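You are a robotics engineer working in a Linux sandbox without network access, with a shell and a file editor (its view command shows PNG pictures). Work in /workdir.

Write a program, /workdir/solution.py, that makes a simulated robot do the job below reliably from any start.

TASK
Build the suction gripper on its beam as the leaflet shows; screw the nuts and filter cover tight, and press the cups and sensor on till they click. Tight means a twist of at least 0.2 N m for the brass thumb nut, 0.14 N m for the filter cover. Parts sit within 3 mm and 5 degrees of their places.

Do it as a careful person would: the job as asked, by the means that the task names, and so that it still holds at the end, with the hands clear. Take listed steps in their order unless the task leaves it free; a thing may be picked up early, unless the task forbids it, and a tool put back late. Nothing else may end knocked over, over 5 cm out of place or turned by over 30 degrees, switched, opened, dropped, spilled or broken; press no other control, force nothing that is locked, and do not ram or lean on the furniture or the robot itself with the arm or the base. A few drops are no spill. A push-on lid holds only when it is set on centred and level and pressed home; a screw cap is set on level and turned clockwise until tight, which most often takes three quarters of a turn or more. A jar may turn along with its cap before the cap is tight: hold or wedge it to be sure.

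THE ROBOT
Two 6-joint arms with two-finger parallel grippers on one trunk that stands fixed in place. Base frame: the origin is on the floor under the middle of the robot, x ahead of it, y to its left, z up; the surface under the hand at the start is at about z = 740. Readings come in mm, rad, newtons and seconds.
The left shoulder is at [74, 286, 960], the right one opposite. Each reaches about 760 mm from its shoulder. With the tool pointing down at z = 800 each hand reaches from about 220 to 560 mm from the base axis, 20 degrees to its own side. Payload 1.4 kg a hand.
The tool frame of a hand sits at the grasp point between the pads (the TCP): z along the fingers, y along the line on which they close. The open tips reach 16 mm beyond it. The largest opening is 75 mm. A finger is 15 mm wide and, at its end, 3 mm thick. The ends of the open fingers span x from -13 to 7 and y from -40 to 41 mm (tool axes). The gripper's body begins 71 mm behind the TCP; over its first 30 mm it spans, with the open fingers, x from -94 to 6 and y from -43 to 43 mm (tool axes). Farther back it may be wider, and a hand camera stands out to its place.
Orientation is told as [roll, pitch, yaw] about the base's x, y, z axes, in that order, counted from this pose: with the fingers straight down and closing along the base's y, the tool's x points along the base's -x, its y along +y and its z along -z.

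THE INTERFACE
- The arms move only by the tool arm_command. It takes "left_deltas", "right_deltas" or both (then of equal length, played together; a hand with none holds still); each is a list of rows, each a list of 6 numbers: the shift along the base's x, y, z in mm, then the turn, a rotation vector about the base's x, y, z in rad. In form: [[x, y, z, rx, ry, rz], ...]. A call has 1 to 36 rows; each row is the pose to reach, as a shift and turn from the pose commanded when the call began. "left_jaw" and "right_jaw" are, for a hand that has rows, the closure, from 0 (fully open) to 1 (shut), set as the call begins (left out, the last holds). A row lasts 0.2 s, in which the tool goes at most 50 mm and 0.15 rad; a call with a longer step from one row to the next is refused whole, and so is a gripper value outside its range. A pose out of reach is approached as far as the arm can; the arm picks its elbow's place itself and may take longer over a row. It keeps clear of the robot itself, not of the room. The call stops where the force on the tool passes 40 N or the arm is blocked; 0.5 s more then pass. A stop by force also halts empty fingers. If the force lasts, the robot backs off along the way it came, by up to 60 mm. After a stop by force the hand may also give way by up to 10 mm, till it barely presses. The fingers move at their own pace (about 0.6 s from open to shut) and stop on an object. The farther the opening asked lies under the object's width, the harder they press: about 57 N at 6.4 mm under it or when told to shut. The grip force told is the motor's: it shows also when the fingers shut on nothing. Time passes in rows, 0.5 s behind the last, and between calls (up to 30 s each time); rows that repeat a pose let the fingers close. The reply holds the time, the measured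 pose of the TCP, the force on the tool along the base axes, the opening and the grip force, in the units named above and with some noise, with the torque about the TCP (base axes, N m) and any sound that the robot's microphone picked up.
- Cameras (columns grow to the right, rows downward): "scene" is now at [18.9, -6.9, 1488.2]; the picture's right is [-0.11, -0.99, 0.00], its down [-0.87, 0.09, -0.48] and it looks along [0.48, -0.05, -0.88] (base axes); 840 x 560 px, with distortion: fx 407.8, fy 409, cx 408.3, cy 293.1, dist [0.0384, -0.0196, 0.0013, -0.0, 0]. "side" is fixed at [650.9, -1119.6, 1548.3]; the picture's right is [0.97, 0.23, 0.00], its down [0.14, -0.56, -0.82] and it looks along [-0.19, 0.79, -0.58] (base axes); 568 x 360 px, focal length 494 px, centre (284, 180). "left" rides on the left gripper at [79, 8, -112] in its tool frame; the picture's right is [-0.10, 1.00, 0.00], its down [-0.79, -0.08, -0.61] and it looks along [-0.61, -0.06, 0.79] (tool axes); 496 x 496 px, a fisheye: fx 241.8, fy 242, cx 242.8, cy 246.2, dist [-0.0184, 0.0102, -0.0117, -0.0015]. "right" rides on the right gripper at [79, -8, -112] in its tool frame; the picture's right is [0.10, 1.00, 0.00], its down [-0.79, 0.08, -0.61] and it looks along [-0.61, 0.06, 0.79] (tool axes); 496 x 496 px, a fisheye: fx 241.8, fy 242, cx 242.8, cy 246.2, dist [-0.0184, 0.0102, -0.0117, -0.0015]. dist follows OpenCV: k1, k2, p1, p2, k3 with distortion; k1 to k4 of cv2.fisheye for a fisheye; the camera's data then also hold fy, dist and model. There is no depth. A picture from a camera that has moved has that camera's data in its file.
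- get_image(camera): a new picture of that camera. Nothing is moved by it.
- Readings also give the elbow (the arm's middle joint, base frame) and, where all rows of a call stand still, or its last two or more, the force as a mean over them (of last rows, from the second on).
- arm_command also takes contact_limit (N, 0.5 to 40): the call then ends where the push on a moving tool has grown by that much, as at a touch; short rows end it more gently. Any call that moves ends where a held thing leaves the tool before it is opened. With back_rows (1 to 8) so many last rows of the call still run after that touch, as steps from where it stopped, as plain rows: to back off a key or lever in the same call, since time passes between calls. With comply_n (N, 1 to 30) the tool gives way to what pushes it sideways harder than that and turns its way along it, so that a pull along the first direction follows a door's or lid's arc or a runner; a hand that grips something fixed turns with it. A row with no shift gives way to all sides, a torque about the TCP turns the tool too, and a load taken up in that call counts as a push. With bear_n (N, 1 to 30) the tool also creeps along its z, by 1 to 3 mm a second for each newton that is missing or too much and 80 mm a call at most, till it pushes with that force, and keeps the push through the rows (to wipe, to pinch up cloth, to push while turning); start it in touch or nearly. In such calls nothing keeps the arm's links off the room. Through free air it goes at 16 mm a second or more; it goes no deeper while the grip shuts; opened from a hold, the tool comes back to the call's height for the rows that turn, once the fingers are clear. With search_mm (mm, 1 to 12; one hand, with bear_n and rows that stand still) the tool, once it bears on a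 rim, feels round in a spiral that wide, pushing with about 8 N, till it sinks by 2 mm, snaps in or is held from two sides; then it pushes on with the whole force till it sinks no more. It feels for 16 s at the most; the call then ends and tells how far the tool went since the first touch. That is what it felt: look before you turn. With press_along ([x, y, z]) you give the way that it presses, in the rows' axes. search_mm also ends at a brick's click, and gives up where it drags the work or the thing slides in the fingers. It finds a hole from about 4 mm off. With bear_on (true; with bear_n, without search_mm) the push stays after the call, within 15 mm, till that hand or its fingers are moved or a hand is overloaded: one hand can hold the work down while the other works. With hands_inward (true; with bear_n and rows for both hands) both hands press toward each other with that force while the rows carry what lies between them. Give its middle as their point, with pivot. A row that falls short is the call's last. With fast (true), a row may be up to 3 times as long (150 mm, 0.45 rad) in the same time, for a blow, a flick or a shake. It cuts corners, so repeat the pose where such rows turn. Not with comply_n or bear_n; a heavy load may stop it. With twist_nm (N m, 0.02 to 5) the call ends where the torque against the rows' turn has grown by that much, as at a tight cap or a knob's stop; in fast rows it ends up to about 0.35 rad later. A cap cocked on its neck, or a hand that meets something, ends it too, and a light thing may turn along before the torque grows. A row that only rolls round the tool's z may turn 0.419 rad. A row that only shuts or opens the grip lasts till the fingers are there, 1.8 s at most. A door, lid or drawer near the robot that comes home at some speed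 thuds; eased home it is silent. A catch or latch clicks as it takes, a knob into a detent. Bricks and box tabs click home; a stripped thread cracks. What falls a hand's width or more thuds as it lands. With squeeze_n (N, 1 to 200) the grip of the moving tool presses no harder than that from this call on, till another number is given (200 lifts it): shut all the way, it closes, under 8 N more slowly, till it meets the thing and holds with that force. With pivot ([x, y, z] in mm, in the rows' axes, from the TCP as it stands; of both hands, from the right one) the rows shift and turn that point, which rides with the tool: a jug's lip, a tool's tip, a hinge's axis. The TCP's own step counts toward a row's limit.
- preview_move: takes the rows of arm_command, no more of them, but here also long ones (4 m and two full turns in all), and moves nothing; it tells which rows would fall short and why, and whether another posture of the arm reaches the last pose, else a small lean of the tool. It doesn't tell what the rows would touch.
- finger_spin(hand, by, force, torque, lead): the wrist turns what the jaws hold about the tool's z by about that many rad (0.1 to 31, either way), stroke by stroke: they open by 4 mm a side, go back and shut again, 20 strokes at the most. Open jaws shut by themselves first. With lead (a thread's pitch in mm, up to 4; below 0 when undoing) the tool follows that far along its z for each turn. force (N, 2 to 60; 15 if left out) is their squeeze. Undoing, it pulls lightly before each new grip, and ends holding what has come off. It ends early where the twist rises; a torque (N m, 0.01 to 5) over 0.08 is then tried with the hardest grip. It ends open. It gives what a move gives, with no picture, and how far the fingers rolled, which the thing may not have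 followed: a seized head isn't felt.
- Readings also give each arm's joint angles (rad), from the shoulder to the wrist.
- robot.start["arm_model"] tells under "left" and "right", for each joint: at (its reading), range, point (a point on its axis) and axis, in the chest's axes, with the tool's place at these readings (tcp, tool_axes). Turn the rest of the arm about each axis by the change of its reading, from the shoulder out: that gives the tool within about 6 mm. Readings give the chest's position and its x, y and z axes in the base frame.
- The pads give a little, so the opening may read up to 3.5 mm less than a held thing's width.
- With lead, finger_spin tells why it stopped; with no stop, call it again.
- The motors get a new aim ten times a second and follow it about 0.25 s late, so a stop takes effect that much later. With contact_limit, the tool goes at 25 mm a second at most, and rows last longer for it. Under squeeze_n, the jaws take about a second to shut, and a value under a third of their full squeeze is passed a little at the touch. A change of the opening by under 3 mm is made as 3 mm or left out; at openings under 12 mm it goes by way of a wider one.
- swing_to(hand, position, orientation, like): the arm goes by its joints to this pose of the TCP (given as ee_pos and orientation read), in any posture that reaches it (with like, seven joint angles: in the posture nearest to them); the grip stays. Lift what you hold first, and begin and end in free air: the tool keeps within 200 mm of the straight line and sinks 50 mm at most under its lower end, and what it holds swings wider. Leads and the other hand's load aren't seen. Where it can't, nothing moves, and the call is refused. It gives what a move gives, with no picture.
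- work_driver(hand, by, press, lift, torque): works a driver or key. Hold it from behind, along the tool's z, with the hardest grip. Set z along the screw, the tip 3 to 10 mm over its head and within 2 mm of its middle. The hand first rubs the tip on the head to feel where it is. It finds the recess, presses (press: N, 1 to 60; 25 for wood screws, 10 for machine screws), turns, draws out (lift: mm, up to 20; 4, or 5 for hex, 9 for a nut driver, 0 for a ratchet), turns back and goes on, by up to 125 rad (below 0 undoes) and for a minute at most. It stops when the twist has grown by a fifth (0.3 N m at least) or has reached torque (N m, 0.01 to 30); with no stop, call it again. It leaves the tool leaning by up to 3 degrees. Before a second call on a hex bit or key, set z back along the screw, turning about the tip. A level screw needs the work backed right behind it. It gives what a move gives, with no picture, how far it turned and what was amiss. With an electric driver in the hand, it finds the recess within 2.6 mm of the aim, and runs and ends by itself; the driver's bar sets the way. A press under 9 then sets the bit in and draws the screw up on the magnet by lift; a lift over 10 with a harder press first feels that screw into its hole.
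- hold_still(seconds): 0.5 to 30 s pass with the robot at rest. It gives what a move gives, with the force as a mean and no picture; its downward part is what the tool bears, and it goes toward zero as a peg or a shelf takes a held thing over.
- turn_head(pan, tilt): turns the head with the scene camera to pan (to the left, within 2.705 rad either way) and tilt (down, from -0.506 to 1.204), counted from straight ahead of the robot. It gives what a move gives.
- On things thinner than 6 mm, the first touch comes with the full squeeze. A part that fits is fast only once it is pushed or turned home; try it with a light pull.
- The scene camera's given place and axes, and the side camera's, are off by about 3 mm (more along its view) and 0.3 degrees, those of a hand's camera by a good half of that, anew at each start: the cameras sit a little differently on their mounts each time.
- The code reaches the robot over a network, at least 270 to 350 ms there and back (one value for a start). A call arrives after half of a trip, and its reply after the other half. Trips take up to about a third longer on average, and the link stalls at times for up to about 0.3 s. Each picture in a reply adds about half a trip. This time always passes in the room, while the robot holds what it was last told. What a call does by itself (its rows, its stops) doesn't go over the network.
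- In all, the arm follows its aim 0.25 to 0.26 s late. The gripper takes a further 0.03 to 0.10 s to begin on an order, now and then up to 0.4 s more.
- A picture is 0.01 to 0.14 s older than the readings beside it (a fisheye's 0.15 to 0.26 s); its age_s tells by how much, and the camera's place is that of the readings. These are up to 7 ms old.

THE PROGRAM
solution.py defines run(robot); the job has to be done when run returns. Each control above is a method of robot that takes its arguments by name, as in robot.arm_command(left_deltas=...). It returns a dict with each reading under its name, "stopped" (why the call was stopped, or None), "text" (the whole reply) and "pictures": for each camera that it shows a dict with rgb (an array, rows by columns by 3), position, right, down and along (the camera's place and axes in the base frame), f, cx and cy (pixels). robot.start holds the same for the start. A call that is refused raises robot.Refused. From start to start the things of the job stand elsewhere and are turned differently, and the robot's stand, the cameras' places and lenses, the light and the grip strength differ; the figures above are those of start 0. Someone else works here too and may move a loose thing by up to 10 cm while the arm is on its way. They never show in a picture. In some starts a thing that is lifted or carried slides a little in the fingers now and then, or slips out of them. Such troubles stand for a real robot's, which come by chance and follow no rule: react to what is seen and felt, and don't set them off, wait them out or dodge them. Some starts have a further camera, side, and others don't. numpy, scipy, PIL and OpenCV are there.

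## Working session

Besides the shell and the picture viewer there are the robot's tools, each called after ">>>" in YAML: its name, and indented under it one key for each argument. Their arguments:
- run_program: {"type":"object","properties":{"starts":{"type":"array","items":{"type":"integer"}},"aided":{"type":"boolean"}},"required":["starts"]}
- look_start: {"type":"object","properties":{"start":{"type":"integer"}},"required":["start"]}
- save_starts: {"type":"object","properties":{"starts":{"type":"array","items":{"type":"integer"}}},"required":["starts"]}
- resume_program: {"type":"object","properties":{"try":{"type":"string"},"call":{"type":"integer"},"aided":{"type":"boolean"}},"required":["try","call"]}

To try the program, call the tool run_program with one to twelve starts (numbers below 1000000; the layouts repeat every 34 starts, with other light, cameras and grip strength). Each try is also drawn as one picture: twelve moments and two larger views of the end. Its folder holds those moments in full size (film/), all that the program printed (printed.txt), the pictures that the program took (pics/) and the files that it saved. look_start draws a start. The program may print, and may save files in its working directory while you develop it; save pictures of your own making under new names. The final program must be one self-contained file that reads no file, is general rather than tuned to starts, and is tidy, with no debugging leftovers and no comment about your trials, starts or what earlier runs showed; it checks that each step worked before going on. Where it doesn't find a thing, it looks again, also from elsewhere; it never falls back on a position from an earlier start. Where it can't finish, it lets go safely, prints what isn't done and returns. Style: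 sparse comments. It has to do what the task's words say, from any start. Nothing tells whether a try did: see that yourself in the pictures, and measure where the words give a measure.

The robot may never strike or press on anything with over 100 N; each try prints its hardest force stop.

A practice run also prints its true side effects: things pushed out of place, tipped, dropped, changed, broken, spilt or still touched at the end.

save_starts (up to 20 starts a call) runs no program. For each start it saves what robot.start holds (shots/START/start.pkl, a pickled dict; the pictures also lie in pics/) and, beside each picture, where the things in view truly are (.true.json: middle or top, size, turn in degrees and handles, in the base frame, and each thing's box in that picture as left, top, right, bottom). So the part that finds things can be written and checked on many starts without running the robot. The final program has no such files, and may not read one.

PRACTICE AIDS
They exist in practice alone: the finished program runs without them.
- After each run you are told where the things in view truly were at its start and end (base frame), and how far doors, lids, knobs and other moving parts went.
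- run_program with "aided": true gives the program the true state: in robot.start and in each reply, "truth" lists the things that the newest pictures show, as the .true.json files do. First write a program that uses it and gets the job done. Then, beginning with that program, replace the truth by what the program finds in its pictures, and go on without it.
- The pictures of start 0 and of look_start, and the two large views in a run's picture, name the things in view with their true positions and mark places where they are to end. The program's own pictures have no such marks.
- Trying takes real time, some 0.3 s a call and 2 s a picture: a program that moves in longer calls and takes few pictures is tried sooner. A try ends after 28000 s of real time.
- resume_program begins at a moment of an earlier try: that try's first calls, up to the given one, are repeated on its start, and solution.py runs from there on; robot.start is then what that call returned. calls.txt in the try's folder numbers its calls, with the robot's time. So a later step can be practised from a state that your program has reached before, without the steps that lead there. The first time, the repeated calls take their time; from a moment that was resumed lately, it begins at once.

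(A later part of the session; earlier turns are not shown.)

```bash
cd /workdir; cat src/30_arm.py
```

```text
# ---------------------------------------------------------------- an arm

FLEX = np.array([0, 1.2, -2.0, 10.0, 0, 0]) * 1e-3          # rad per N m, between reading and link
BACKLASH = np.array([3.3, 1.7, 0.3, 1.4, 3.3, 2.5]) * 1e-3
INWARD = rad(70)                                            # the trunk stops the first joint soon after
STIFFNESS = np.array([80.0, 80.0, 80.0, 10.0, 10.0, 10.0])  # N m per rad
# What is learnt of an arm: joint offsets, their local drift, its base's shift against the beam, its camera's turn.
ERROR_SPREAD = np.r_[rad([1.7, 1.0, 1.0, 2.8, 1.6, 3.6]), np.array([1.5, 2, 2, 3, 2.5, 2.5]) * 1e-3, 9, 7, 1.5, [0.003] * 3]
LEAD_SPREAD = np.array([2.1, 2.8, 3.5, 5.6, 5.0, 4.2]) * 1e-3
PULSE_GAIN = np.array([0.6, 0.7, 0.6, 0.45, 0.45, 0.5])
PULSE_NOISE = np.array([1.5, 3.0, 4.0, 2.0, 1.5, 2.0]) * 1e-3
PRESS = 26.0                                                # N, for a push fit
PARK = np.array([270.0, 330, 980])                          # of the left hand

# Outline of the open right gripper as its camera sees it: segments in tool axes.
GRIPPER_OUTLINE = np.array([
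    [11.4, 56.2, -57.3, 10.1, 42.6, -20.8], [9.7, 41.3, -15.8, 7.9, 38.7, 8.7], [-4.4, 36.5, 13.6, -43.9, 36.3, -43.2],
    [4.7, 37.4, 14.7, -1.1, 37.5, 15.3], [-21.2, 51.8, -69.5, 15.2, 52.4, -69.0], [9.7, -44.0, -20.6, 12.0, -55.9, -55.2],
    [7.6, -39.5, 8.6, 9.3, -42.7, -15.9], [-35.1, -36.9, -32.9, -1.3, -35.8, 9.4], [11.9, -56.1, -58.0, 12.9, -55.4, -73.3],
    [2.2, 18.7, -72.2, 1.2, -0.8, -71.8], [9.3, -6.3, -66.0, 9.3, -24.2, -66.0], [-4.6, -2.0, -67.4, -4.6, -1.7, -60.4],
]).reshape(-1, 2, 3)

# A finger from its inner face outward: (z, x from, x to, thickness).
FINGER = np.array([(16, -3, 7, 2), (8, -8, 8, 3), (-20, -28, 10, 6.5), (-48, -47, 11.5, 15), (-58, -75, 12, 19),
                   (-72, -94, 13, 19)], float)


def gripper_hulls(opening):
    """Convex pieces of the gripper, in tool axes."""
    hulls = [corners((13, -94), (-46, 46), (-65, -100)), corners((-10, -75), (-32, 32), (-100, -200))]
    for s in (-1, 1):
        rings = [corners((x0, x1), s * (opening / 2 + np.array([0, thick])), [z]) for z, x0, x1, thick in FINGER]
        hulls += [np.vstack(pair) for pair in zip(rings, rings[1:])]
    return hulls


def nominal_mount(side):
    along = unit([-0.6117, 0.0594 * side, 0.7888])
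    right = np.array([0.0976 * side, 0.9952, 0])
    right = unit(right - along * (along @ right))
    return pose(np.c_[right, np.cross(along, right), along], [78.5, -7.8 * side, -112.3])


def blend(A, B, t, turn=None):
    """Pose between A and B; a tool that closes level keeps doing so."""
    turn = wrap(yaw_of(B) - yaw_of(A)) if turn is None else turn
    rest = logm((rz(turn) @ A[:3, :3]).T @ B[:3, :3])
    return pose(rz(turn * t) @ A[:3, :3] @ expm(rest * t), A[:3, 3] * (1 - t) + B[:3, 3] * t)


class Arm:
    """Moves one arm by its true pose, working against the friction of each joint."""

    def __init__(self, robot, name):
        self.robot, self.name = robot, name
        self.errors, self.doubt = np.zeros(18), np.diag(ERROR_SPREAD**2)
        self.play, self.seat = np.zeros(6), nominal_mount(SIDE[name])
        self.band_trim, self.sag_trim, self.pulse_trim = np.zeros(6), np.zeros(6), np.zeros((2, 6))
        self.travel, self.snaps, self.slip, self.barred = np.zeros(6), 0, None, []
        self.q = self.joints(robot.start)
        self.take(robot.start)
        self.lead_doubt = np.diag(np.r_[np.zeros(6), LEAD_SPREAD, LEAD_SPREAD]**2)
        self.reset_aim(0.5)

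    def reset_aim(self, spread, strain=0.0):
        """Takes the measured pose for the commanded one, with so many mm of doubt."""
        self.aim = forward(self.name, self.q + strain)
        self.lead_doubt[:6], self.lead_doubt[:, :6] = 0, 0
        self.lead_doubt[:6, :6] = np.diag(spread * np.repeat([1, 0.004], 3))**2

    def joints(self, reply):
        return np.delete(reply[self.name + "_joint angles"], 2)

    def take(self, reply):
        q = self.joints(reply)
        self.play = np.clip(self.play + (q - self.q) / BACKLASH, -1, 1)
        self.travel += abs(q - self.q)
        self.q, self.reply = q, reply
        self.snaps += any(sound in str(reply.get("heard")) for sound in ("snap", "click"))
        self.opening = reply[self.name + "_opening"]
        self.force = np.array(reply.get(self.name + "_mean force", reply[self.name + "_contact_force"]))
        self.load = jacobian(self.name, q).T @ np.r_[1e-3 * self.force, reply[self.name + "_torque"]]

    @property
    def offset(self):
        return self.errors[:6] + self.errors[6:12]

    @property
    def base(self):
        return self.errors[12:15]

    @property
    def mount(self):
        return self.seat @ pose(expm(self.errors[15:]))

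    @property
    def link_angles(self):
        return self.q + self.offset + FLEX * gravity(self.name, self.q) - BACKLASH * self.play

    @property
    def tool(self):
        return shifted(forward(self.name, self.link_angles), self.base)

    def jacobian(self, point):
        return jacobian(self.name, self.link_angles, point - self.base)

    def reading_for(self, T):
        q = inverse(self.name, shifted(T, -self.base))
        return q - self.offset - FLEX * gravity(self.name, q)

    def slack(self, T):
        """How far the nearest joint is from its limit at these poses, or the hand from the parked one."""
        q = inverse(self.name, shifted(T, -self.base))
        limits = np.minimum(q - self.offset - Q_MIN, Q_MAX - q + self.offset).min(-1)
        limits = np.minimum(limits, norm(T[..., :2, 3] - PARK[:2] * [1, SIDE[self.name]], axis=-1) / 200 - 0.8)
        for barred in self.barred:
            limits = np.minimum(limits, norm(q - self.offset - barred, axis=-1))
        return np.minimum(limits, np.minimum(q[..., 2] - Q_MIN[2], 2.5 * (INWARD - q[..., 0])))

    def friction(self, q):
        """Half width of each joint's dead band, and the command offset at its middle."""
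        load = gravity(self.name, q)
        band = np.array([6.5, 10, 5, 22, 18, 14]) + np.array([0, 2.3, 2.7, 8, 8, 8]) * abs(load)
        return band * 1e-3, self.sag_trim - np.array([0, 0.5, 0.8, 4, 4, 4]) * load * 1e-3

    def send(self, commands, opening=None, resumes=2, **options):
        """Plays joint commands, one a row. A stop for a slip in the fingers is noted, and the move goes on."""
        poses = []
        for q in commands:
            T, before = forward(self.name, np.clip(q, Q_MIN + 0.005, Q_MAX - 0.005)), poses[-1] if poses else self.aim
            step = gap(before, T)
            n = int(max(norm(step[:3]) / 49, norm(step[3:]) / 0.145) / (3 if options.get("fast") else 1)) + 1
            poses += [twist(step * (k + 1) / n, before[:3, 3]) @ before for k in range(n)]
        if opening is not None:
            options[self.name + "_jaw"] = float(np.clip(1 - opening / 75, 0, 1))
        for i in range(0, len(poses), 36):
            rows = [gap(self.aim, T).tolist() for T in poses[i:i + 36]]
            reply = self.robot.arm_command(**{self.name + "_deltas": rows}, **options)
            self.take(reply)
            if reply["stopped"]:
                self.reset_aim(4.0)
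                if "left the tool" in reply["stopped"] and resumes:
                    self.slip = self.tool[:3, 3]
                    nearest = norm(np.array(commands) - self.q, axis=1).argmin()
                    return self.send(commands[nearest:], None, resumes - 1, **options)
                break
            if any("out of reach" in key for key in reply):
                self.barred = self.barred[-3:] + [self.q]
                self.reset_aim(6.0, -self.load / STIFFNESS)
                raise Trouble(f"the {self.name} arm fell short")
            self.aim = poses[i:i + 36][-1]
        return reply

    def rest_command(self):
        return self.q + self.friction(self.q)[1]

    def commands_for(self, poses):
        """Commands that lead each joint by its friction, the readings they should give and the ways they end in."""
        commands, way, last = [], np.zeros(6), self.q - BACKLASH * self.play
        for T in poses:
            q = self.reading_for(T)
            way = np.clip(way + (q - last) / 0.002, -1, 1)
            band, sag = self.friction(q)
            commands.append(q + sag + way * (band + self.band_trim + BACKLASH))
            last = q
        return commands, last + way * BACKLASH, way

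    def route(self, targets, speed):
        """Poses a row apart through the targets, easing in and out."""
        poses = [self.tool] + list(targets)
        steps = [gap(a, b) for a, b in zip(poses, poses[1:])]
        knots = np.cumsum([0] + [max(norm(s[:3]), 330 * norm(s[3:]), 1e-3) for s in steps])
        n = int(knots[-1] / (0.2 * speed) * 1.3) + 2
        t = np.arange(1, n + 1) / n
        places = np.interp((t - 0.3 * np.sin(2 * np.pi * t) / (2 * np.pi)) * knots[-1], knots, np.arange(len(knots)))
        spans = np.minimum(places.astype(int), len(steps) - 1)
        return [blend(poses[k], poses[k + 1], u - k) for k, u in zip(spans, places)]

    def glide(self, *targets, speed=200, opening=None, free=True, again=True):
        before = self.q
        commands, goal, way = self.commands_for(self.route(targets, speed))
        stretched = goal[2] < 0.62     # a nearly straight elbow follows late
        reply = self.send(commands + commands[-1:] * (2 + 3 * stretched) + [goal + self.friction(goal)[1]] * (1 + stretched), opening)
        if reply["stopped"] or (free and self.force[2] > 9):
            raise Trouble(f"the {self.name} hand met something")
        if free and not self.learn(goal, way * (abs(goal - before) > 0.02) * (abs(way) > 0.9)) and again:
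            self.glide(targets[-1], speed=60, again=False)

    def learn(self, goal, way):
        """Kalman update of the commanded pose and the friction from where the joints came to rest. False if far off."""
        turn = np.eye(6)
        turn[3:, 3:] = R = self.aim[:3, :3]
        H = np.c_[np.linalg.solve(jacobian(self.name, self.q), turn), -np.diag(way), -np.eye(6)]
        P = self.lead_doubt + np.diag(np.r_[np.zeros(6), LEAD_SPREAD, LEAD_SPREAD] * 0.15)**2
        miss, noise = self.q - goal, np.where(way == 0, 0.1, 0.7 * LEAD_SPREAD)
        near = (abs(miss) < self.friction(goal)[0] + 0.025 + 0.1 * max(0.9 - goal[2], 0)).all()
        if not near:
            note('  aim lost', 1e3 * miss, way, self.force)
            P[:6, :6] += np.diag(np.repeat([20, 0.08], 3))**2
            noise = np.minimum(noise, self.friction(goal)[0])
        S = H @ P @ H.T + np.diag(noise)**2
        limit = 3 * np.sqrt(np.diag(S))
        K = P @ H.T @ np.linalg.inv(S)
        x, self.lead_doubt = K @ np.clip(miss, -limit, limit), P - K @ H @ P
        self.aim = pose(R @ expm(x[3:6]), self.aim[:3, 3] + x[:3])
        self.band_trim, self.sag_trim = self.band_trim + x[6:12], self.sag_trim + x[12:]
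        return near

    def nudge(self, step):
        """Moves joints by a few mrad with one short pulse of the command."""
        way, before = np.sign(step), self.q
        step = step + BACKLASH * (way - self.play) * abs(way)
        band, sag = self.friction(before)
        kick = way * (1.55 * band + np.where(way > 0, *self.pulse_trim)) + step / PULSE_GAIN
        rest = before + sag
        self.send([rest, rest + kick, rest], fast=True)
        learn = 0.6 * np.clip((step - self.q + before) * way, -0.006, 0.006) / PULSE_GAIN
        self.pulse_trim = np.clip(self.pulse_trim + learn * np.array([way > 0, way < 0]), -0.02, 0.03)
        self.sag_trim = self.sag_trim - 0.8 * np.clip(self.q - before, -0.006, 0.006) * (way == 0)

    def settle(self, target, tolerance=(1.0, 1.0, 1.0, 0.02), point=(0, 0, 0), tries=6, slant=(0, 0)):
        """Brings a point of the tool within the tolerance (ahead, aside, up, turn) of its target, on a slant through it."""
        weight = np.diag(1 / np.r_[tolerance[:3], [tolerance[3]] * 3])
        weight[:2, 2] = -np.divide(slant, tolerance[:2])
        weight[:3, :3] = weight[:3, :3] @ rz(-yaw_of(target))
        here = pose(None, point)
        for attempt in range(tries + 1):
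            error = weight @ gap(self.tool @ here, target @ here)
            if abs(error).max() < 1 or attempt == tries:
                return abs(error).max()
            J = weight @ self.jacobian(apply(self.tool, point))
            plans = []
            for use in map(np.array, itertools.product((0, 1), repeat=6)):
                step = np.linalg.solve((J * use).T @ (J * use) + np.eye(6) * 0.03**-2, (J * use).T @ error)
                noise = (PULSE_NOISE + 0.15 * abs(step)) * use
                plans.append((norm(error - J @ step)**2 + 0.4 * norm(J * noise)**2, step * use))
            cost, step = min(plans, key=lambda plan: plan[0])
            if cost > norm(error)**2 - 0.3:
                return abs(error).max()
            if abs(step).max() > 0.025:
                self.glide(target, speed=60)
            else:
                self.nudge(step)

    def grip(self, opening, rows=3, **options):
        self.send([self.rest_command()] * rows, opening, **options)

    def relax(self):
        self.grip(None, 2)

    def bearing_down(self, commands, point, force):
        """The commands with a downward push at a point added."""
        return [q - 1e-3 * force * jacobian(self.name, q + self.offset, point - self.base)[2] / STIFFNESS for q in commands]

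    def dip_commands(self, point, depth):
        """Commands that lower a point by the shoulder alone, which keeps it from straying sideways."""
        band, sag = self.friction(self.q)
        way, drop = np.sign(depth), depth / -self.jacobian(point)[2, 1]
        lead = way * (band[1] + self.band_trim[1]) + BACKLASH[1] * (way - self.play[1])
        return [self.q + sag + np.eye(6)[1] * (lead + drop * k / 3) for k in (1, 2, 3, 3)]

    def slant(self, point):
        """How far a point goes ahead and aside for each mm that the shoulder lifts it."""
        way = self.jacobian(point)[:3, 1] @ rz(yaw_of(self.tool))
        return way[:2] / way[2]

    def twirl(self, target, point, depth, force, angles):
        """Sets a point down and turns to and fro about it under a light push, so that a hole finds its pin."""
        path = np.concatenate([np.linspace(a, b, int(abs(b - a) / 0.1) + 2)[1:] for a, b in zip((0, *angles), angles)])
        commands = self.bearing_down(self.commands_for([turned(target, a, point) for a in path])[0], point, force)
        self.send(self.dip_commands(point, depth) + commands + commands[-1:], fast=True)

    def push(self, target, point, force):
        commands = self.commands_for(self.route([target], 30))[0]
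        commands = [self.bearing_down([q], point, force * (k + 1) / len(commands))[0] for k, q in enumerate(commands)]
        self.send(commands + commands[-1:] * 2)

    def snap_down(self, point):
        """Presses down at a point ever harder, till a snap is heard. Returns whether it was."""
        rest, before, deltas = self.rest_command(), self.snaps, self.name + "_deltas"
        give = gap(forward(self.name, rest), forward(self.name, self.bearing_down([rest], point, 10)[0]))[:3] / 10
        # Rows may lie only some 100 mm beyond the tool; the robot's own bearing adds the rest.
        for force in np.linspace(0, min(PRESS, 98 / norm(give)), 6)[1:]:
            reply = self.send(self.bearing_down([rest] * 3, point, force))
            note('  force', force, (apply(self.tool, TIP) - point) @ rz(yaw_of(self.tool)), self.force @ rz(yaw_of(self.tool)))
            if self.snaps > before or reply["stopped"]:
                break
        way, bearings = unit(give), 0
        while self.snaps == before and not reply["stopped"] and bearings < 3:
            reply = self.robot.arm_command(**{deltas: [[0] * 6] * 12}, bear_n=-PRESS * way[2], press_along=way.tolist())
            self.take(reply)
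            note('  bear', (apply(self.tool, TIP) - point) @ rz(yaw_of(self.tool)), self.force @ rz(yaw_of(self.tool)))
            bearings += 1
        if bearings and not reply["stopped"]:
            # A stop at a touch takes the push off.
            self.take(self.robot.arm_command(**{deltas: [[*(k * way), 0, 0, 0] for k in (5, 10, 15, 20)]}, contact_limit=0.5))
        if bearings:
            self.reset_aim(6.0, -self.load / STIFFNESS * (not self.reply["stopped"]))
        elif not reply["stopped"]:
            self.send([q for share in (0.6, 0.3, 0) for q in self.bearing_down([rest] * 2, point, share * force)])
        self.unsettle(0.08)
        return self.snaps > before

    def stroke(self, start, centre, angle, opening, wait, force=0.0, **options):
        """Sets the fingers, waits so many rows for them and turns about the vertical through the centre."""
        n = int(abs(angle) / (0.17 if angle < 0 else 0.24)) + 2
        t = np.arange(1, n + 1) / n
        t = t - 0.2 * np.sin(2 * np.pi * t) / (2 * np.pi)
        commands, goal, _ = self.commands_for([turned(start, angle * u, centre) for u in t])
        commands = self.bearing_down(commands, centre, force)
        rows = [self.rest_command()] * wait + commands + commands[-1:] + [goal + self.friction(goal)[1]]
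        return self.send(rows, opening, fast=True, **options)

    def twist_about(self, point):
        """The torque on the tool about the vertical through a point, N m."""
        return self.reply[self.name + "_torque"][2] + 1e-3 * np.cross(self.tool[:3, 3] - point, self.force)[2]

    def picture(self):
        keep = np.ones(18)
        keep[6:12] = np.exp(-self.travel.sum() / 1.5 - 0.15 * np.minimum(self.travel / 0.005, 1))
        self.errors, self.travel = self.errors * keep, np.zeros(6)
        self.doubt = self.doubt * np.outer(keep, keep) + np.diag(ERROR_SPREAD**2 * (1 - keep**2))
        view = View(self.robot.get_image(camera=self.name)["pictures"][self.name], self.tool @ self.mount)
        for hull in gripper_hulls(self.opening):
            view.hide(apply(self.tool, hull))
        return view

    def sensitivity(self, view):
        """How the arm's errors move things in its picture, and the spread of that twist about the camera."""
        G = np.zeros((6, 18))
        G[:, :6] = G[:, 6:12] = -self.jacobian(view.eye)
        G[:3, 12:15], G[3:, 15:] = -np.eye(3), -view.C[:3, :3]
        return G, G @ self.doubt @ G.T + np.diag([0.3] * 3 + [0.0007] * 3)**2

    def doubt_at(self, view, point):
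        """Covariance of where a point appears in a view, from the arm's errors."""
        A = np.c_[np.eye(3), np.cross(np.eye(3), point - view.eye).T]
        return A @ self.sensitivity(view)[1] @ A.T

    def unsettle(self, share):
        self.doubt = self.doubt + np.diag(share * ERROR_SPREAD)**2

    def correct(self, view, G, S, fit):
        self.errors = self.errors + self.doubt @ G.T @ np.linalg.solve(S, fit.x)
        view.C = self.tool @ self.mount

    def calibrate(self, view, marks, others):
        """Kalman update of the arm's errors from the beam and what is fixed on it. Returns the fit's score."""
        G, S = self.sensitivity(view)
        fit, unsure = view.fit(marks, others, S, (6, 4, 3, 2, 2), view.eye, room=True), np.diag(S)[3:].max() > 0.012**2
        if unsure or (fit.score < 0.62 and fit.count > 150):
            more = np.diag(0.35 * ERROR_SPREAD)**2
            wide = S + G @ more @ G.T + unsure * np.diag([6] * 3 + [0.015] * 3)**2
            best = search_beam(view, marks, others, wide, fit, 20 if unsure else 5 * (fit.score < 0.45))
            note('  search', fit.score, int(fit.count), best.score, int(best.count), deg(best.x - fit.x))
            if best.score > max(fit.score + 0.07 * (not unsure), 0.58):
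                self.doubt = self.doubt + more
                self.correct(view, G, wide, best)
                G, S = self.sensitivity(view)
                fit = view.fit(marks, others, S, (4, 3, 2, 2), view.eye, room=True)
        if fit.score < (0.65 if unsure else 0.45) or fit.count < (150 if unsure else 80):
            return 0.0
        self.correct(view, G, S, fit)
        W, PG = np.linalg.inv(S), self.doubt @ G.T
        self.doubt = self.doubt - PG @ (W - W @ np.linalg.solve(fit.info + W, W)) @ PG.T
        self.doubt = (self.doubt + self.doubt.T) / 2
        return fit.score

    def seat_camera(self, view):
        """Finds how the camera sits on its mount from the outline of the open fingers."""
        side, t = SIDE[self.name], np.linspace(0, 1, 10)[:, None]
        ends = GRIPPER_OUTLINE * [1, side, 1]
        P = (ends[:, :1] * (1 - t) + ends[:, 1:] * t).reshape(-1, 3)
        G = np.repeat(unit(ends[:, 1] - ends[:, 0]), 10, 0) * side
        sigma, x = np.array([2.0] * 3 + [0.003] * 3), np.zeros(6)

        def seat(x):
            return nominal_mount(side) @ pose(expm(x[3:]), x[:3])

        for reach in (10, 7, 4, 3, 2, 2):
            uv, n = view.lens.across(inv(seat(x)), P, G)
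            offset, quality = match(view.image, uv, n, np.full((len(P), 3), 1 / 240), reach)
            J = np.stack([((view.lens.project(apply(inv(seat(x + e)), P)) - uv) * n).sum(1) / e.sum()
                          for e in np.diag(sigma * 1e-3)], 1)
            dx = np.zeros(6)
            for _ in range(4):
                w = quality / (1 + ((offset - J @ dx) / max(0.3 * reach, 0.5))**2)**2
                dx = np.linalg.solve((J.T * w) @ J + np.diag(sigma**-2), (J.T * w) @ offset - x / sigma**2)
            x = x + dx
        return np.mean((quality > 0) & (abs(offset - J @ dx) < 0.7)), seat(x)


def search_beam(view, marks, others, spread, fit, tries):
    """Looks for a better fit of the beam: slid along its length, and from scattered starts."""
    def fitted(start, reaches):
        return view.fit(marks, others, spread, reaches, view.eye, start, room=True)

    def slid(fit):
        for _ in range(2):
            shift = view.displaced(fit.D).slide(marks, others, 36) if fit.score > 0.3 else 0 * UP
            if abs(shift[1]) > 1.5 or (norm(shift) > 4 and fit.score < 0.7):
                fit = max(fit, fitted(fit.x + [*shift, 0, 0, 0], (5, 4, 3, 2, 2)), key=worth)
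        return fit

    def worth(fit):
        return fit.score * np.sqrt(fit.count)

    best = slid(fit)
    for start in view.scatter(marks, others, spread, view.eye, tries) if tries and best.score < 0.8 else ():
        best = max(best, slid(fitted(start, (6, 5, 4, 3, 2, 2))), key=worth)
        if best.score > 0.8:
            break
    return best


def find_beam(view):
    """Searches a picture from a fixed camera for the beam. Returns the score and the body."""
    P, G, gauges, weight = view.outline([Body(BEAM, pose(None, (540, 0, TABLE)))], [])
    keep = np.random.default_rng(0).random(len(P)) < weight * 500 / max(weight.sum(), 1)
    P, G, gauges = P[keep] - (540, 0, TABLE), G[keep], gauges[keep]
    if len(P) < 50:
        return 0.0, None
    image, ys, guesses = cv2.GaussianBlur(view.image, (0, 0), 1.0), np.arange(-120, 121, 6), []
    for yaw, x in itertools.product(rad([-4, -2, 0, 2, 4]), range(380, 720, 3)):
        n = view.lens.across(inv(view.C) @ pose(rz(yaw), (x, 0, TABLE)), P, G)[1]
        uv = view.project(P @ rz(yaw).T + np.c_[0 * ys + x, ys, 0 * ys + TABLE][:, None])
        merit = np.clip(((sample(image, uv + 2 * n) - sample(image, uv - 2 * n)) * gauges).sum(2), -0.3, 0.7).mean(1)
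        guesses.append((merit.max(), x, ys[merit.argmax()], yaw))
    found = []
    for _, x, y, yaw in sorted(guesses)[-4:]:
        beam = Body(BEAM, pose(rz(yaw), (x, y, TABLE)))
        fit = view.fit([beam], [], [10, 10, 3, 0.004, 0.004, 0.02], (4, 3, 2, 2, 2))
        T = fit.D @ beam.T
        found.append((fit.score, Body(BEAM, pose(rz(yaw_of(T)), (T[0, 3], T[1, 3], TABLE)))))
    return max(found, key=lambda f: f[0])
```

```bash
cd /workdir; cat src/40_world.py
```

```text
# ---------------------------------------------------------------- the table

CELL = 2.5
GRID = np.stack(np.meshgrid(np.arange(100, 1020, CELL), np.arange(-620, 620, CELL), indexing="ij"), -1)
PLATFORM = 163, 865     # front edge and top of the platform that carries the arms
OTHER, WOOD, GREY, GOLD, RED, BLUE = range(6)
KINDS_BY_TINT = {BLUE: ["cross arm"], GOLD: ["nut", "sensor"], RED: ["cup"], GREY: ["cover", "filter"]}
TILTS = {"nut": (45, 90, 135), "cup": (80,), "filter": (90,), "cover": (90,)}


def cells(X):
    ij = np.clip(np.round((X[..., :2] - GRID[0, 0]) / CELL).astype(int), 0, np.array(GRID.shape[:2]) - 1)
    return ij[..., 0], ij[..., 1]


def disc(radius):
    n = int(radius / CELL + 0.5)
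    return (np.hypot(*np.mgrid[-n:n + 1, -n:n + 1]) * CELL <= radius + 0.5).astype(np.uint8)


def tint_of(colour):
    r, g, b = np.moveaxis(colour, -1, 0)
    rules = [(r > 1.6 * g + 4, RED), (b > 1.5 * r + 6, BLUE), ((g > 1.6 * b + 4) & (r > g), GOLD),
             (b > 0.84 * r, GREY), (g > 70, WOOD)]
    return np.select(*zip(*rules), OTHER).astype(np.uint8)


class Level:
    """What some views show at each cell of a level, apart from the bodies already known."""

    def __init__(self, views, height, area, known, top):
        self.views, self.area = views, area
        self.points = np.c_[GRID[area], np.full(area.sum(), TABLE + height)]
        self.tints, self.greens, self.weights = [], [], []
        for view in views:
            uv = np.zeros(GRID.shape)
            uv[area] = view.project(self.points)
            colour = sample(view.image, uv)[area]
            self.tints.append(tint_of(colour))
            self.greens.append(colour[:, 1].copy())
            D = self.points - view.eye
            far, ground = norm(D, axis=1), self.points - D * (height - 1) / D[:, 2:]
            self.weights.append(view.shows(self.points) * np.minimum(280 / far, 1.4)**3 * (far < 560) * top[cells(ground)])
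        self.doubt = 0.02 + 0.12 * sum(self.weights)
        self.explain(known)

    def explain(self, bodies):
        for view, tints, greens, weights in zip(self.views, self.tints, self.greens, self.weights):
            k = np.flatnonzero(weights)
            D = self.points[k] - view.eye
            depth, colour, who = cast(bodies, view.eye, unit(D))
            k, far, depth, colour = (a[who != -1] for a in (k, norm(D, axis=1), depth, colour))
            alike = (tints[k] != GREY) | ((greens[k] > 0.58 * colour[:, 1]) & (greens[k] < 1.25 * colour[:, 1]))
            weights[k[(depth < far) | ((tint_of(colour) == tints[k]) & alike)]] = 0

    def share(self, tint):
        votes = np.zeros(self.area.shape, np.float32)
        votes[self.area] = sum(w * (t == tint) for t, w in zip(self.tints, self.weights)) / (sum(self.weights) + self.doubt)
        return votes


def find_rectangle(votes, width, length, yaws, rim=8):
    """The rectangle that stands out best from its rim: how well, and its pose on the table."""
    n = int((np.hypot(width, length) / 2 + rim) / CELL) + 1
    spots, best = np.moveaxis(np.mgrid[-n:n + 1, -n:n + 1], 0, -1) * CELL, (-1, None)
    for yaw in yaws:
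        out = (abs(spots @ rz(yaw)[:2, :2]) - [width / 2, length / 2]).max(-1)
        inner = np.clip(0.5 - out / CELL, 0, 1)
        ring = np.clip(0.5 - (out - rim) / CELL, 0, 1) - inner
        merit = cv2.filter2D(votes, -1, inner / inner.sum() - 0.7 * ring / ring.sum(), borderType=cv2.BORDER_CONSTANT)
        ij = np.unravel_index(merit.argmax(), merit.shape)
        if merit[ij] > best[0]:
            best = merit[ij], pose(rz(yaw), (*GRID[ij], TABLE))
    return best


def draw(heights, body):
    """Raises a height map to the top of each of the body's solids."""
    for solid in body.shape.solids:
        X = apply(body.T, solid.hull)
        lo, hi = cells(X.min(0) - CELL), cells(X.max(0) + CELL)
        patch = heights[lo[0]:hi[0] + 1, lo[1]:hi[1] + 1]
        outline = cv2.convexHull(np.round((X[:, :2] - GRID[lo])[:, ::-1] / CELL * 16).astype(np.int32))
        inside = cv2.fillConvexPoly(np.zeros(patch.shape, np.uint8), outline, 1, shift=4) > 0
        patch[inside] = np.maximum(patch[inside], X[:, 2].max())


class World:
    def __init__(self, beam):
        self.beam, self.seats = beam, seats_on(beam)
        self.plates, self.leaflet, self.loose = [], [], []
        self.top, self.wall = np.ones(GRID.shape[:2], bool), np.inf

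    @property
    def fitted(self):
        return [seat for seat in self.seats if seat.filled]

    @property
    def marks(self):
        """The things whose places are known best."""
        return [self.beam] + [seat for seat in self.seats if seat.fast and seat.kind in ("cross arm", "nut")]

    def bodies(self, *without):
        return [b for b in [self.beam] + self.plates + self.leaflet + self.loose + self.fitted if b not in without]

    def around(self, body, reach=150):
        return [b for b in self.bodies(body) if norm(b.centre - body.centre) < b.shape.radius + body.shape.radius + reach]

    def missing(self, kind):
        return max(NEEDED[kind] - sum(p.kind == kind for p in self.loose + self.fitted), 0)

    def ground(self):
        """Heights of the table, the robot's own platform and the leaflet."""
        heights = np.where(GRID[..., 0] < PLATFORM[0], PLATFORM[1], TABLE).astype(np.float32)
        heights[GRID[..., 0] < 108] = 1000
        for body in self.leaflet:
            foot = (GRID - body.p[:2]) @ rz(yaw_of(body.T))[:2, :2]
            under = (foot[..., 0] > -3) & (abs(foot[..., 1]) < body.shape.hull[:, 1].max() + 3)
            heights[under] += np.minimum((foot[under, 0] + 3) * np.tan(LEAFLET_SLOPE), 270)
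        return heights

    def map_table(self, views):
        """Finds the table's top, the leaflet and the plates."""
        everywhere = np.ones(GRID.shape[:2], bool)
        level = Level(views, 1, everywhere, [self.beam], everywhere)
        wood, grey = level.share(WOOD), level.share(GREY)
        _, labels, stats, _ = cv2.connectedComponentsWithStats(cv2.erode((wood > 0.5).astype(np.uint8), disc(4)))
        outline = cv2.findNonZero((labels == 1 + stats[1:, cv2.CC_STAT_AREA].argmax()).astype(np.uint8))
        self.top = cv2.dilate(cv2.fillConvexPoly(np.zeros(wood.shape, np.uint8), cv2.convexHull(outline), 1), disc(4)) > 0
        self.wall = GRID[self.top][:, 1].max()
        foot = np.minimum(np.roll(grey, -2, 0), np.roll(wood, 3, 0)) * (abs(GRID[..., 0] - self.beam.p[0] - 150) < 120)
        merit, T = find_rectangle(foot, 8, 420, rad(np.arange(-20, 20.1, 0.5)))
        note('leaflet',merit,T[:3,3])
        self.leaflet = [Body(LEAFLET, T @ pose(ry(-LEAFLET_SLOPE), (-4, 0, 0)))] if merit > 0.25 else []
        votes, self.plates = Level(views, PLATE_TOP, self.top, [self.beam] + self.leaflet, self.top).share(GREY), []
        for shape in PLATES:
            merit, T = find_rectangle(votes, *np.ptp(shape.hull, axis=0)[:2], rad(np.arange(0, 180, 3)))
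            if merit > 0.5:
                plate = Body(shape, T)
                locate(self.best_views(views, plate.centre, 4), plate, self.bodies(), [2, 2, 0.01, 1e-4, 1e-4, 0.03], (4, 3, 2))
                self.plates.append(plate)
                footprint = np.zeros_like(votes)
                draw(footprint, plate)
                votes[footprint > 0] = 0

    def best_views(self, views, point, count, without=None):
        """The nearest views with a free sight of the point, from different sides."""
        ring = point + corners((-12, 12), (-12, 12), (0, 8))
        known, ranked, chosen = self.bodies(without), [], []
        for view in views:
            far = norm(ring - view.eye, axis=1)
            clear = view.shows(ring) & (cast(known, view.eye, unit(ring - view.eye))[0] > far - 10)
            if clear.mean() > 0.6:
                ranked.append((clear.mean()**2 / far.mean(), view))
        while ranked and len(chosen) < count:
            ranked.sort(key=lambda r: r[0])
            chosen.append(ranked.pop()[1])
            way = unit(chosen[-1].eye - point)
            ranked = [(w * min(1, 0.55 + 0.6 * norm(unit(v.eye - point) - way)), v) for w, v in ranked]
        return chosen

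    def resting(self, kind, R, xy):
        """A part turned by R with its middle over xy, on the table or on a plate."""
        shape = SHAPES[kind]
        on_plate = any(p.shape.distance(apply(inv(p.T), [[*xy, TABLE + 4]]))[0] < 0 for p in self.plates)
        z = TABLE + PLATE_TOP * on_plate - (shape.hull @ R[2]).min()
        return Part(kind, pose(R, (*(xy - R[:2] @ shape.centre), z)))

    def guesses(self, kind, xy, yaw, usual):
        """Ways in which a part may rest, each with the spread of its fit."""
        flat, turning, free = [5, 5, 0.01, 1e-4, 1e-4, 1e-4], [5, 5, 0.01, 1e-4, 1e-4, 0.2], [5, 5, 2, 0.15, 0.15, 0.25]
        ways = [rz(a) for a in np.arange(12) * np.pi / 6]
        if kind == "cross arm":
            turns = [(rz(yaw), turning)] if usual else [(rz(yaw) @ ry(rad(a)), free) for a in (90, -90, 110, -110)]
        elif kind == "sensor":
            faces = (ry(np.pi / 2), np.eye(3)) if usual else (rx(np.pi / 2), rx(np.pi))
            turns = [(R @ face, turning) for face in faces for R in ways[:6 if abs(face[2, 2]) > 0.5 else 12]]
        elif usual:
            turns = [(np.eye(3), flat)]
        else:
            turns = [(R @ ry(rad(a)), free) for a in TILTS[kind] for R in ways] + [(rx(np.pi), flat)] * (kind != "filter")
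        return [(self.resting(kind, R, xy), spread) for R, spread in turns]

    def identify(self, views, kinds, xy, yaw=0.0, without=None):
        """The kind and pose that best explain the edges round a spot: score and part."""
        views = self.best_views(views, np.r_[xy, TABLE + 12], 3, without)
        others = [b for b in self.bodies(without) if norm(b.centre[:2] - xy) < b.shape.radius + 150]
        best = (0.0, None)
        for usual in (True, False):
            for kind in kinds if best[0] < 0.7 else ():
                tried = [(locate(views[:1], part, others, spread, (6, 4, 3, 2)), part, spread)
                         for part, spread in self.guesses(kind, xy, yaw, usual)]
                for _, part, spread in sorted(tried, key=lambda t: -t[0])[:6]:
                    locate(views[::-1], part, others, spread, (4, 3, 2))
                    score = locate(views, part, others, np.minimum(spread, [1, 1, 1, 0.05, 0.05, 0.05]), (3, 2))
                    score -= 0.1 * (not usual) + 0.06 * max(abs(self.support_gap(part, others)) - 1.5, 0)
                    best = max(best, (score, part), key=lambda b: b[0])
        return best

    @staticmethod
    def support_gap(part, others):
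        """How far a part floats over what is under and round it; below 0 where it overlaps."""
        X = apply(part.T, np.vstack([part.shape.hull, part.shape.centre]))
        return min([X[:, 2].min() - TABLE] + [b.shape.distance(apply(inv(b.T), X)).min() for b in others])

    def search(self, views):
        """Adds the parts that the views show and that are not yet known."""
        taken = np.zeros(self.top.shape, np.float32)
        for body in self.leaflet:
            draw(taken, body)
        taken = cv2.dilate(taken, disc(6))
        draw(taken, self.beam)
        top = cv2.erode(self.top.astype(np.uint8), disc(3)) > 0
        area = top & (taken == 0) & (GRID[..., 0] < 860)
        level, found = Level(views, 12, area, self.bodies(), top), []
        for tint in KINDS_BY_TINT:
            found += self.search_level(level, tint)
        if len(views) > 1 and (self.missing("filter") or self.missing("cover")):
            found += self.search_level(Level(views, 22, area, self.bodies(), top), GREY)
        return found

    def search_level(self, level, tint):
        kinds, found = KINDS_BY_TINT[tint], []
        taken, spot = np.zeros(GRID.shape[:2], np.float32), disc(7)
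        for part in self.loose:
            draw(taken, part)
        untried = (cv2.dilate(taken, disc(4)) == 0).astype(np.float32)
        for _ in range(NEEDED[kinds[0]] + 5):
            votes = level.share(tint) * untried
            dense = cv2.filter2D(votes, -1, spot / spot.sum())
            if dense.max() < (0.4 if tint == GREY else 0.5) or (tint == GREY and not any(map(self.missing, kinds))):
                break
            if tint == BLUE:
                merit, T = find_rectangle(votes, 22, 140, rad(np.arange(0, 180, 6)))
                xy, yaw = T[:2, 3], yaw_of(T)
                if merit < 0.3:
                    break
            else:
                xy, yaw = GRID[np.unravel_index(dense.argmax(), dense.shape)], 0.0
                for _ in range(4):
                    w = (votes > 0.6 * dense.max()) * (norm(GRID - xy, axis=-1) < 24) + 1e-12
                    xy = np.tensordot(w, GRID, 2) / w.sum()
            score, part = self.identify(level.views, kinds, xy, yaw)
            note('  blob', kinds, xy, float(dense.max()), score, part and (part.kind, part.centre.round(1), round(np.degrees(tilt_of(part.T)))))
            untried[norm(GRID - xy, axis=-1) < 20] = 0
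            if score + 0.4 * dense.max() > 0.62:
                self.loose.append(part)
                found.append(part)
                level.explain([part])
        return found

    def absent(self, view, part, fit):
        """Whether a view shows plainly that the part is not where it was."""
        if fit.count < 15 or fit.score > 0.4:
            return False
        points = apply(fit.D @ part.T, part.shape.centre + 0.6 * (part.shape.edges(UP)[0] - part.shape.centre))
        points = points[view.shows(points)]
        _, colour, who = cast([part.moved(fit.D)] + self.around(part), view.eye, unit(points - view.eye))
        if (who == 0).sum() < 20:
            return False
        seen = sample(view.image, view.project(points[who == 0])[None])[0]
        agree = np.mean(tint_of(seen) == tint_of(colour[who == 0]))
        note('   absent?', part.kind, part.centre, fit.score, fit.count, agree)
        return agree < 0.5 or fit.score < 0.08

    def recheck(self, view, point, without):
        """Forgets the parts near a point that have been moved. Returns whether there were any."""
        near = [p for p in self.loose if p is not without and norm(p.centre - point) < 130 + p.shape.radius]
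        spread = [2.5, 2.5, 1.0, 1e-4, 1e-4, 0.03]
        gone = [p for p in near if self.absent(view, p, view.fit([p], self.around(p), spread, (5, 3, 2), p.centre))]
        self.loose = [p for p in self.loose if p not in gone]
        return bool(gone)
```

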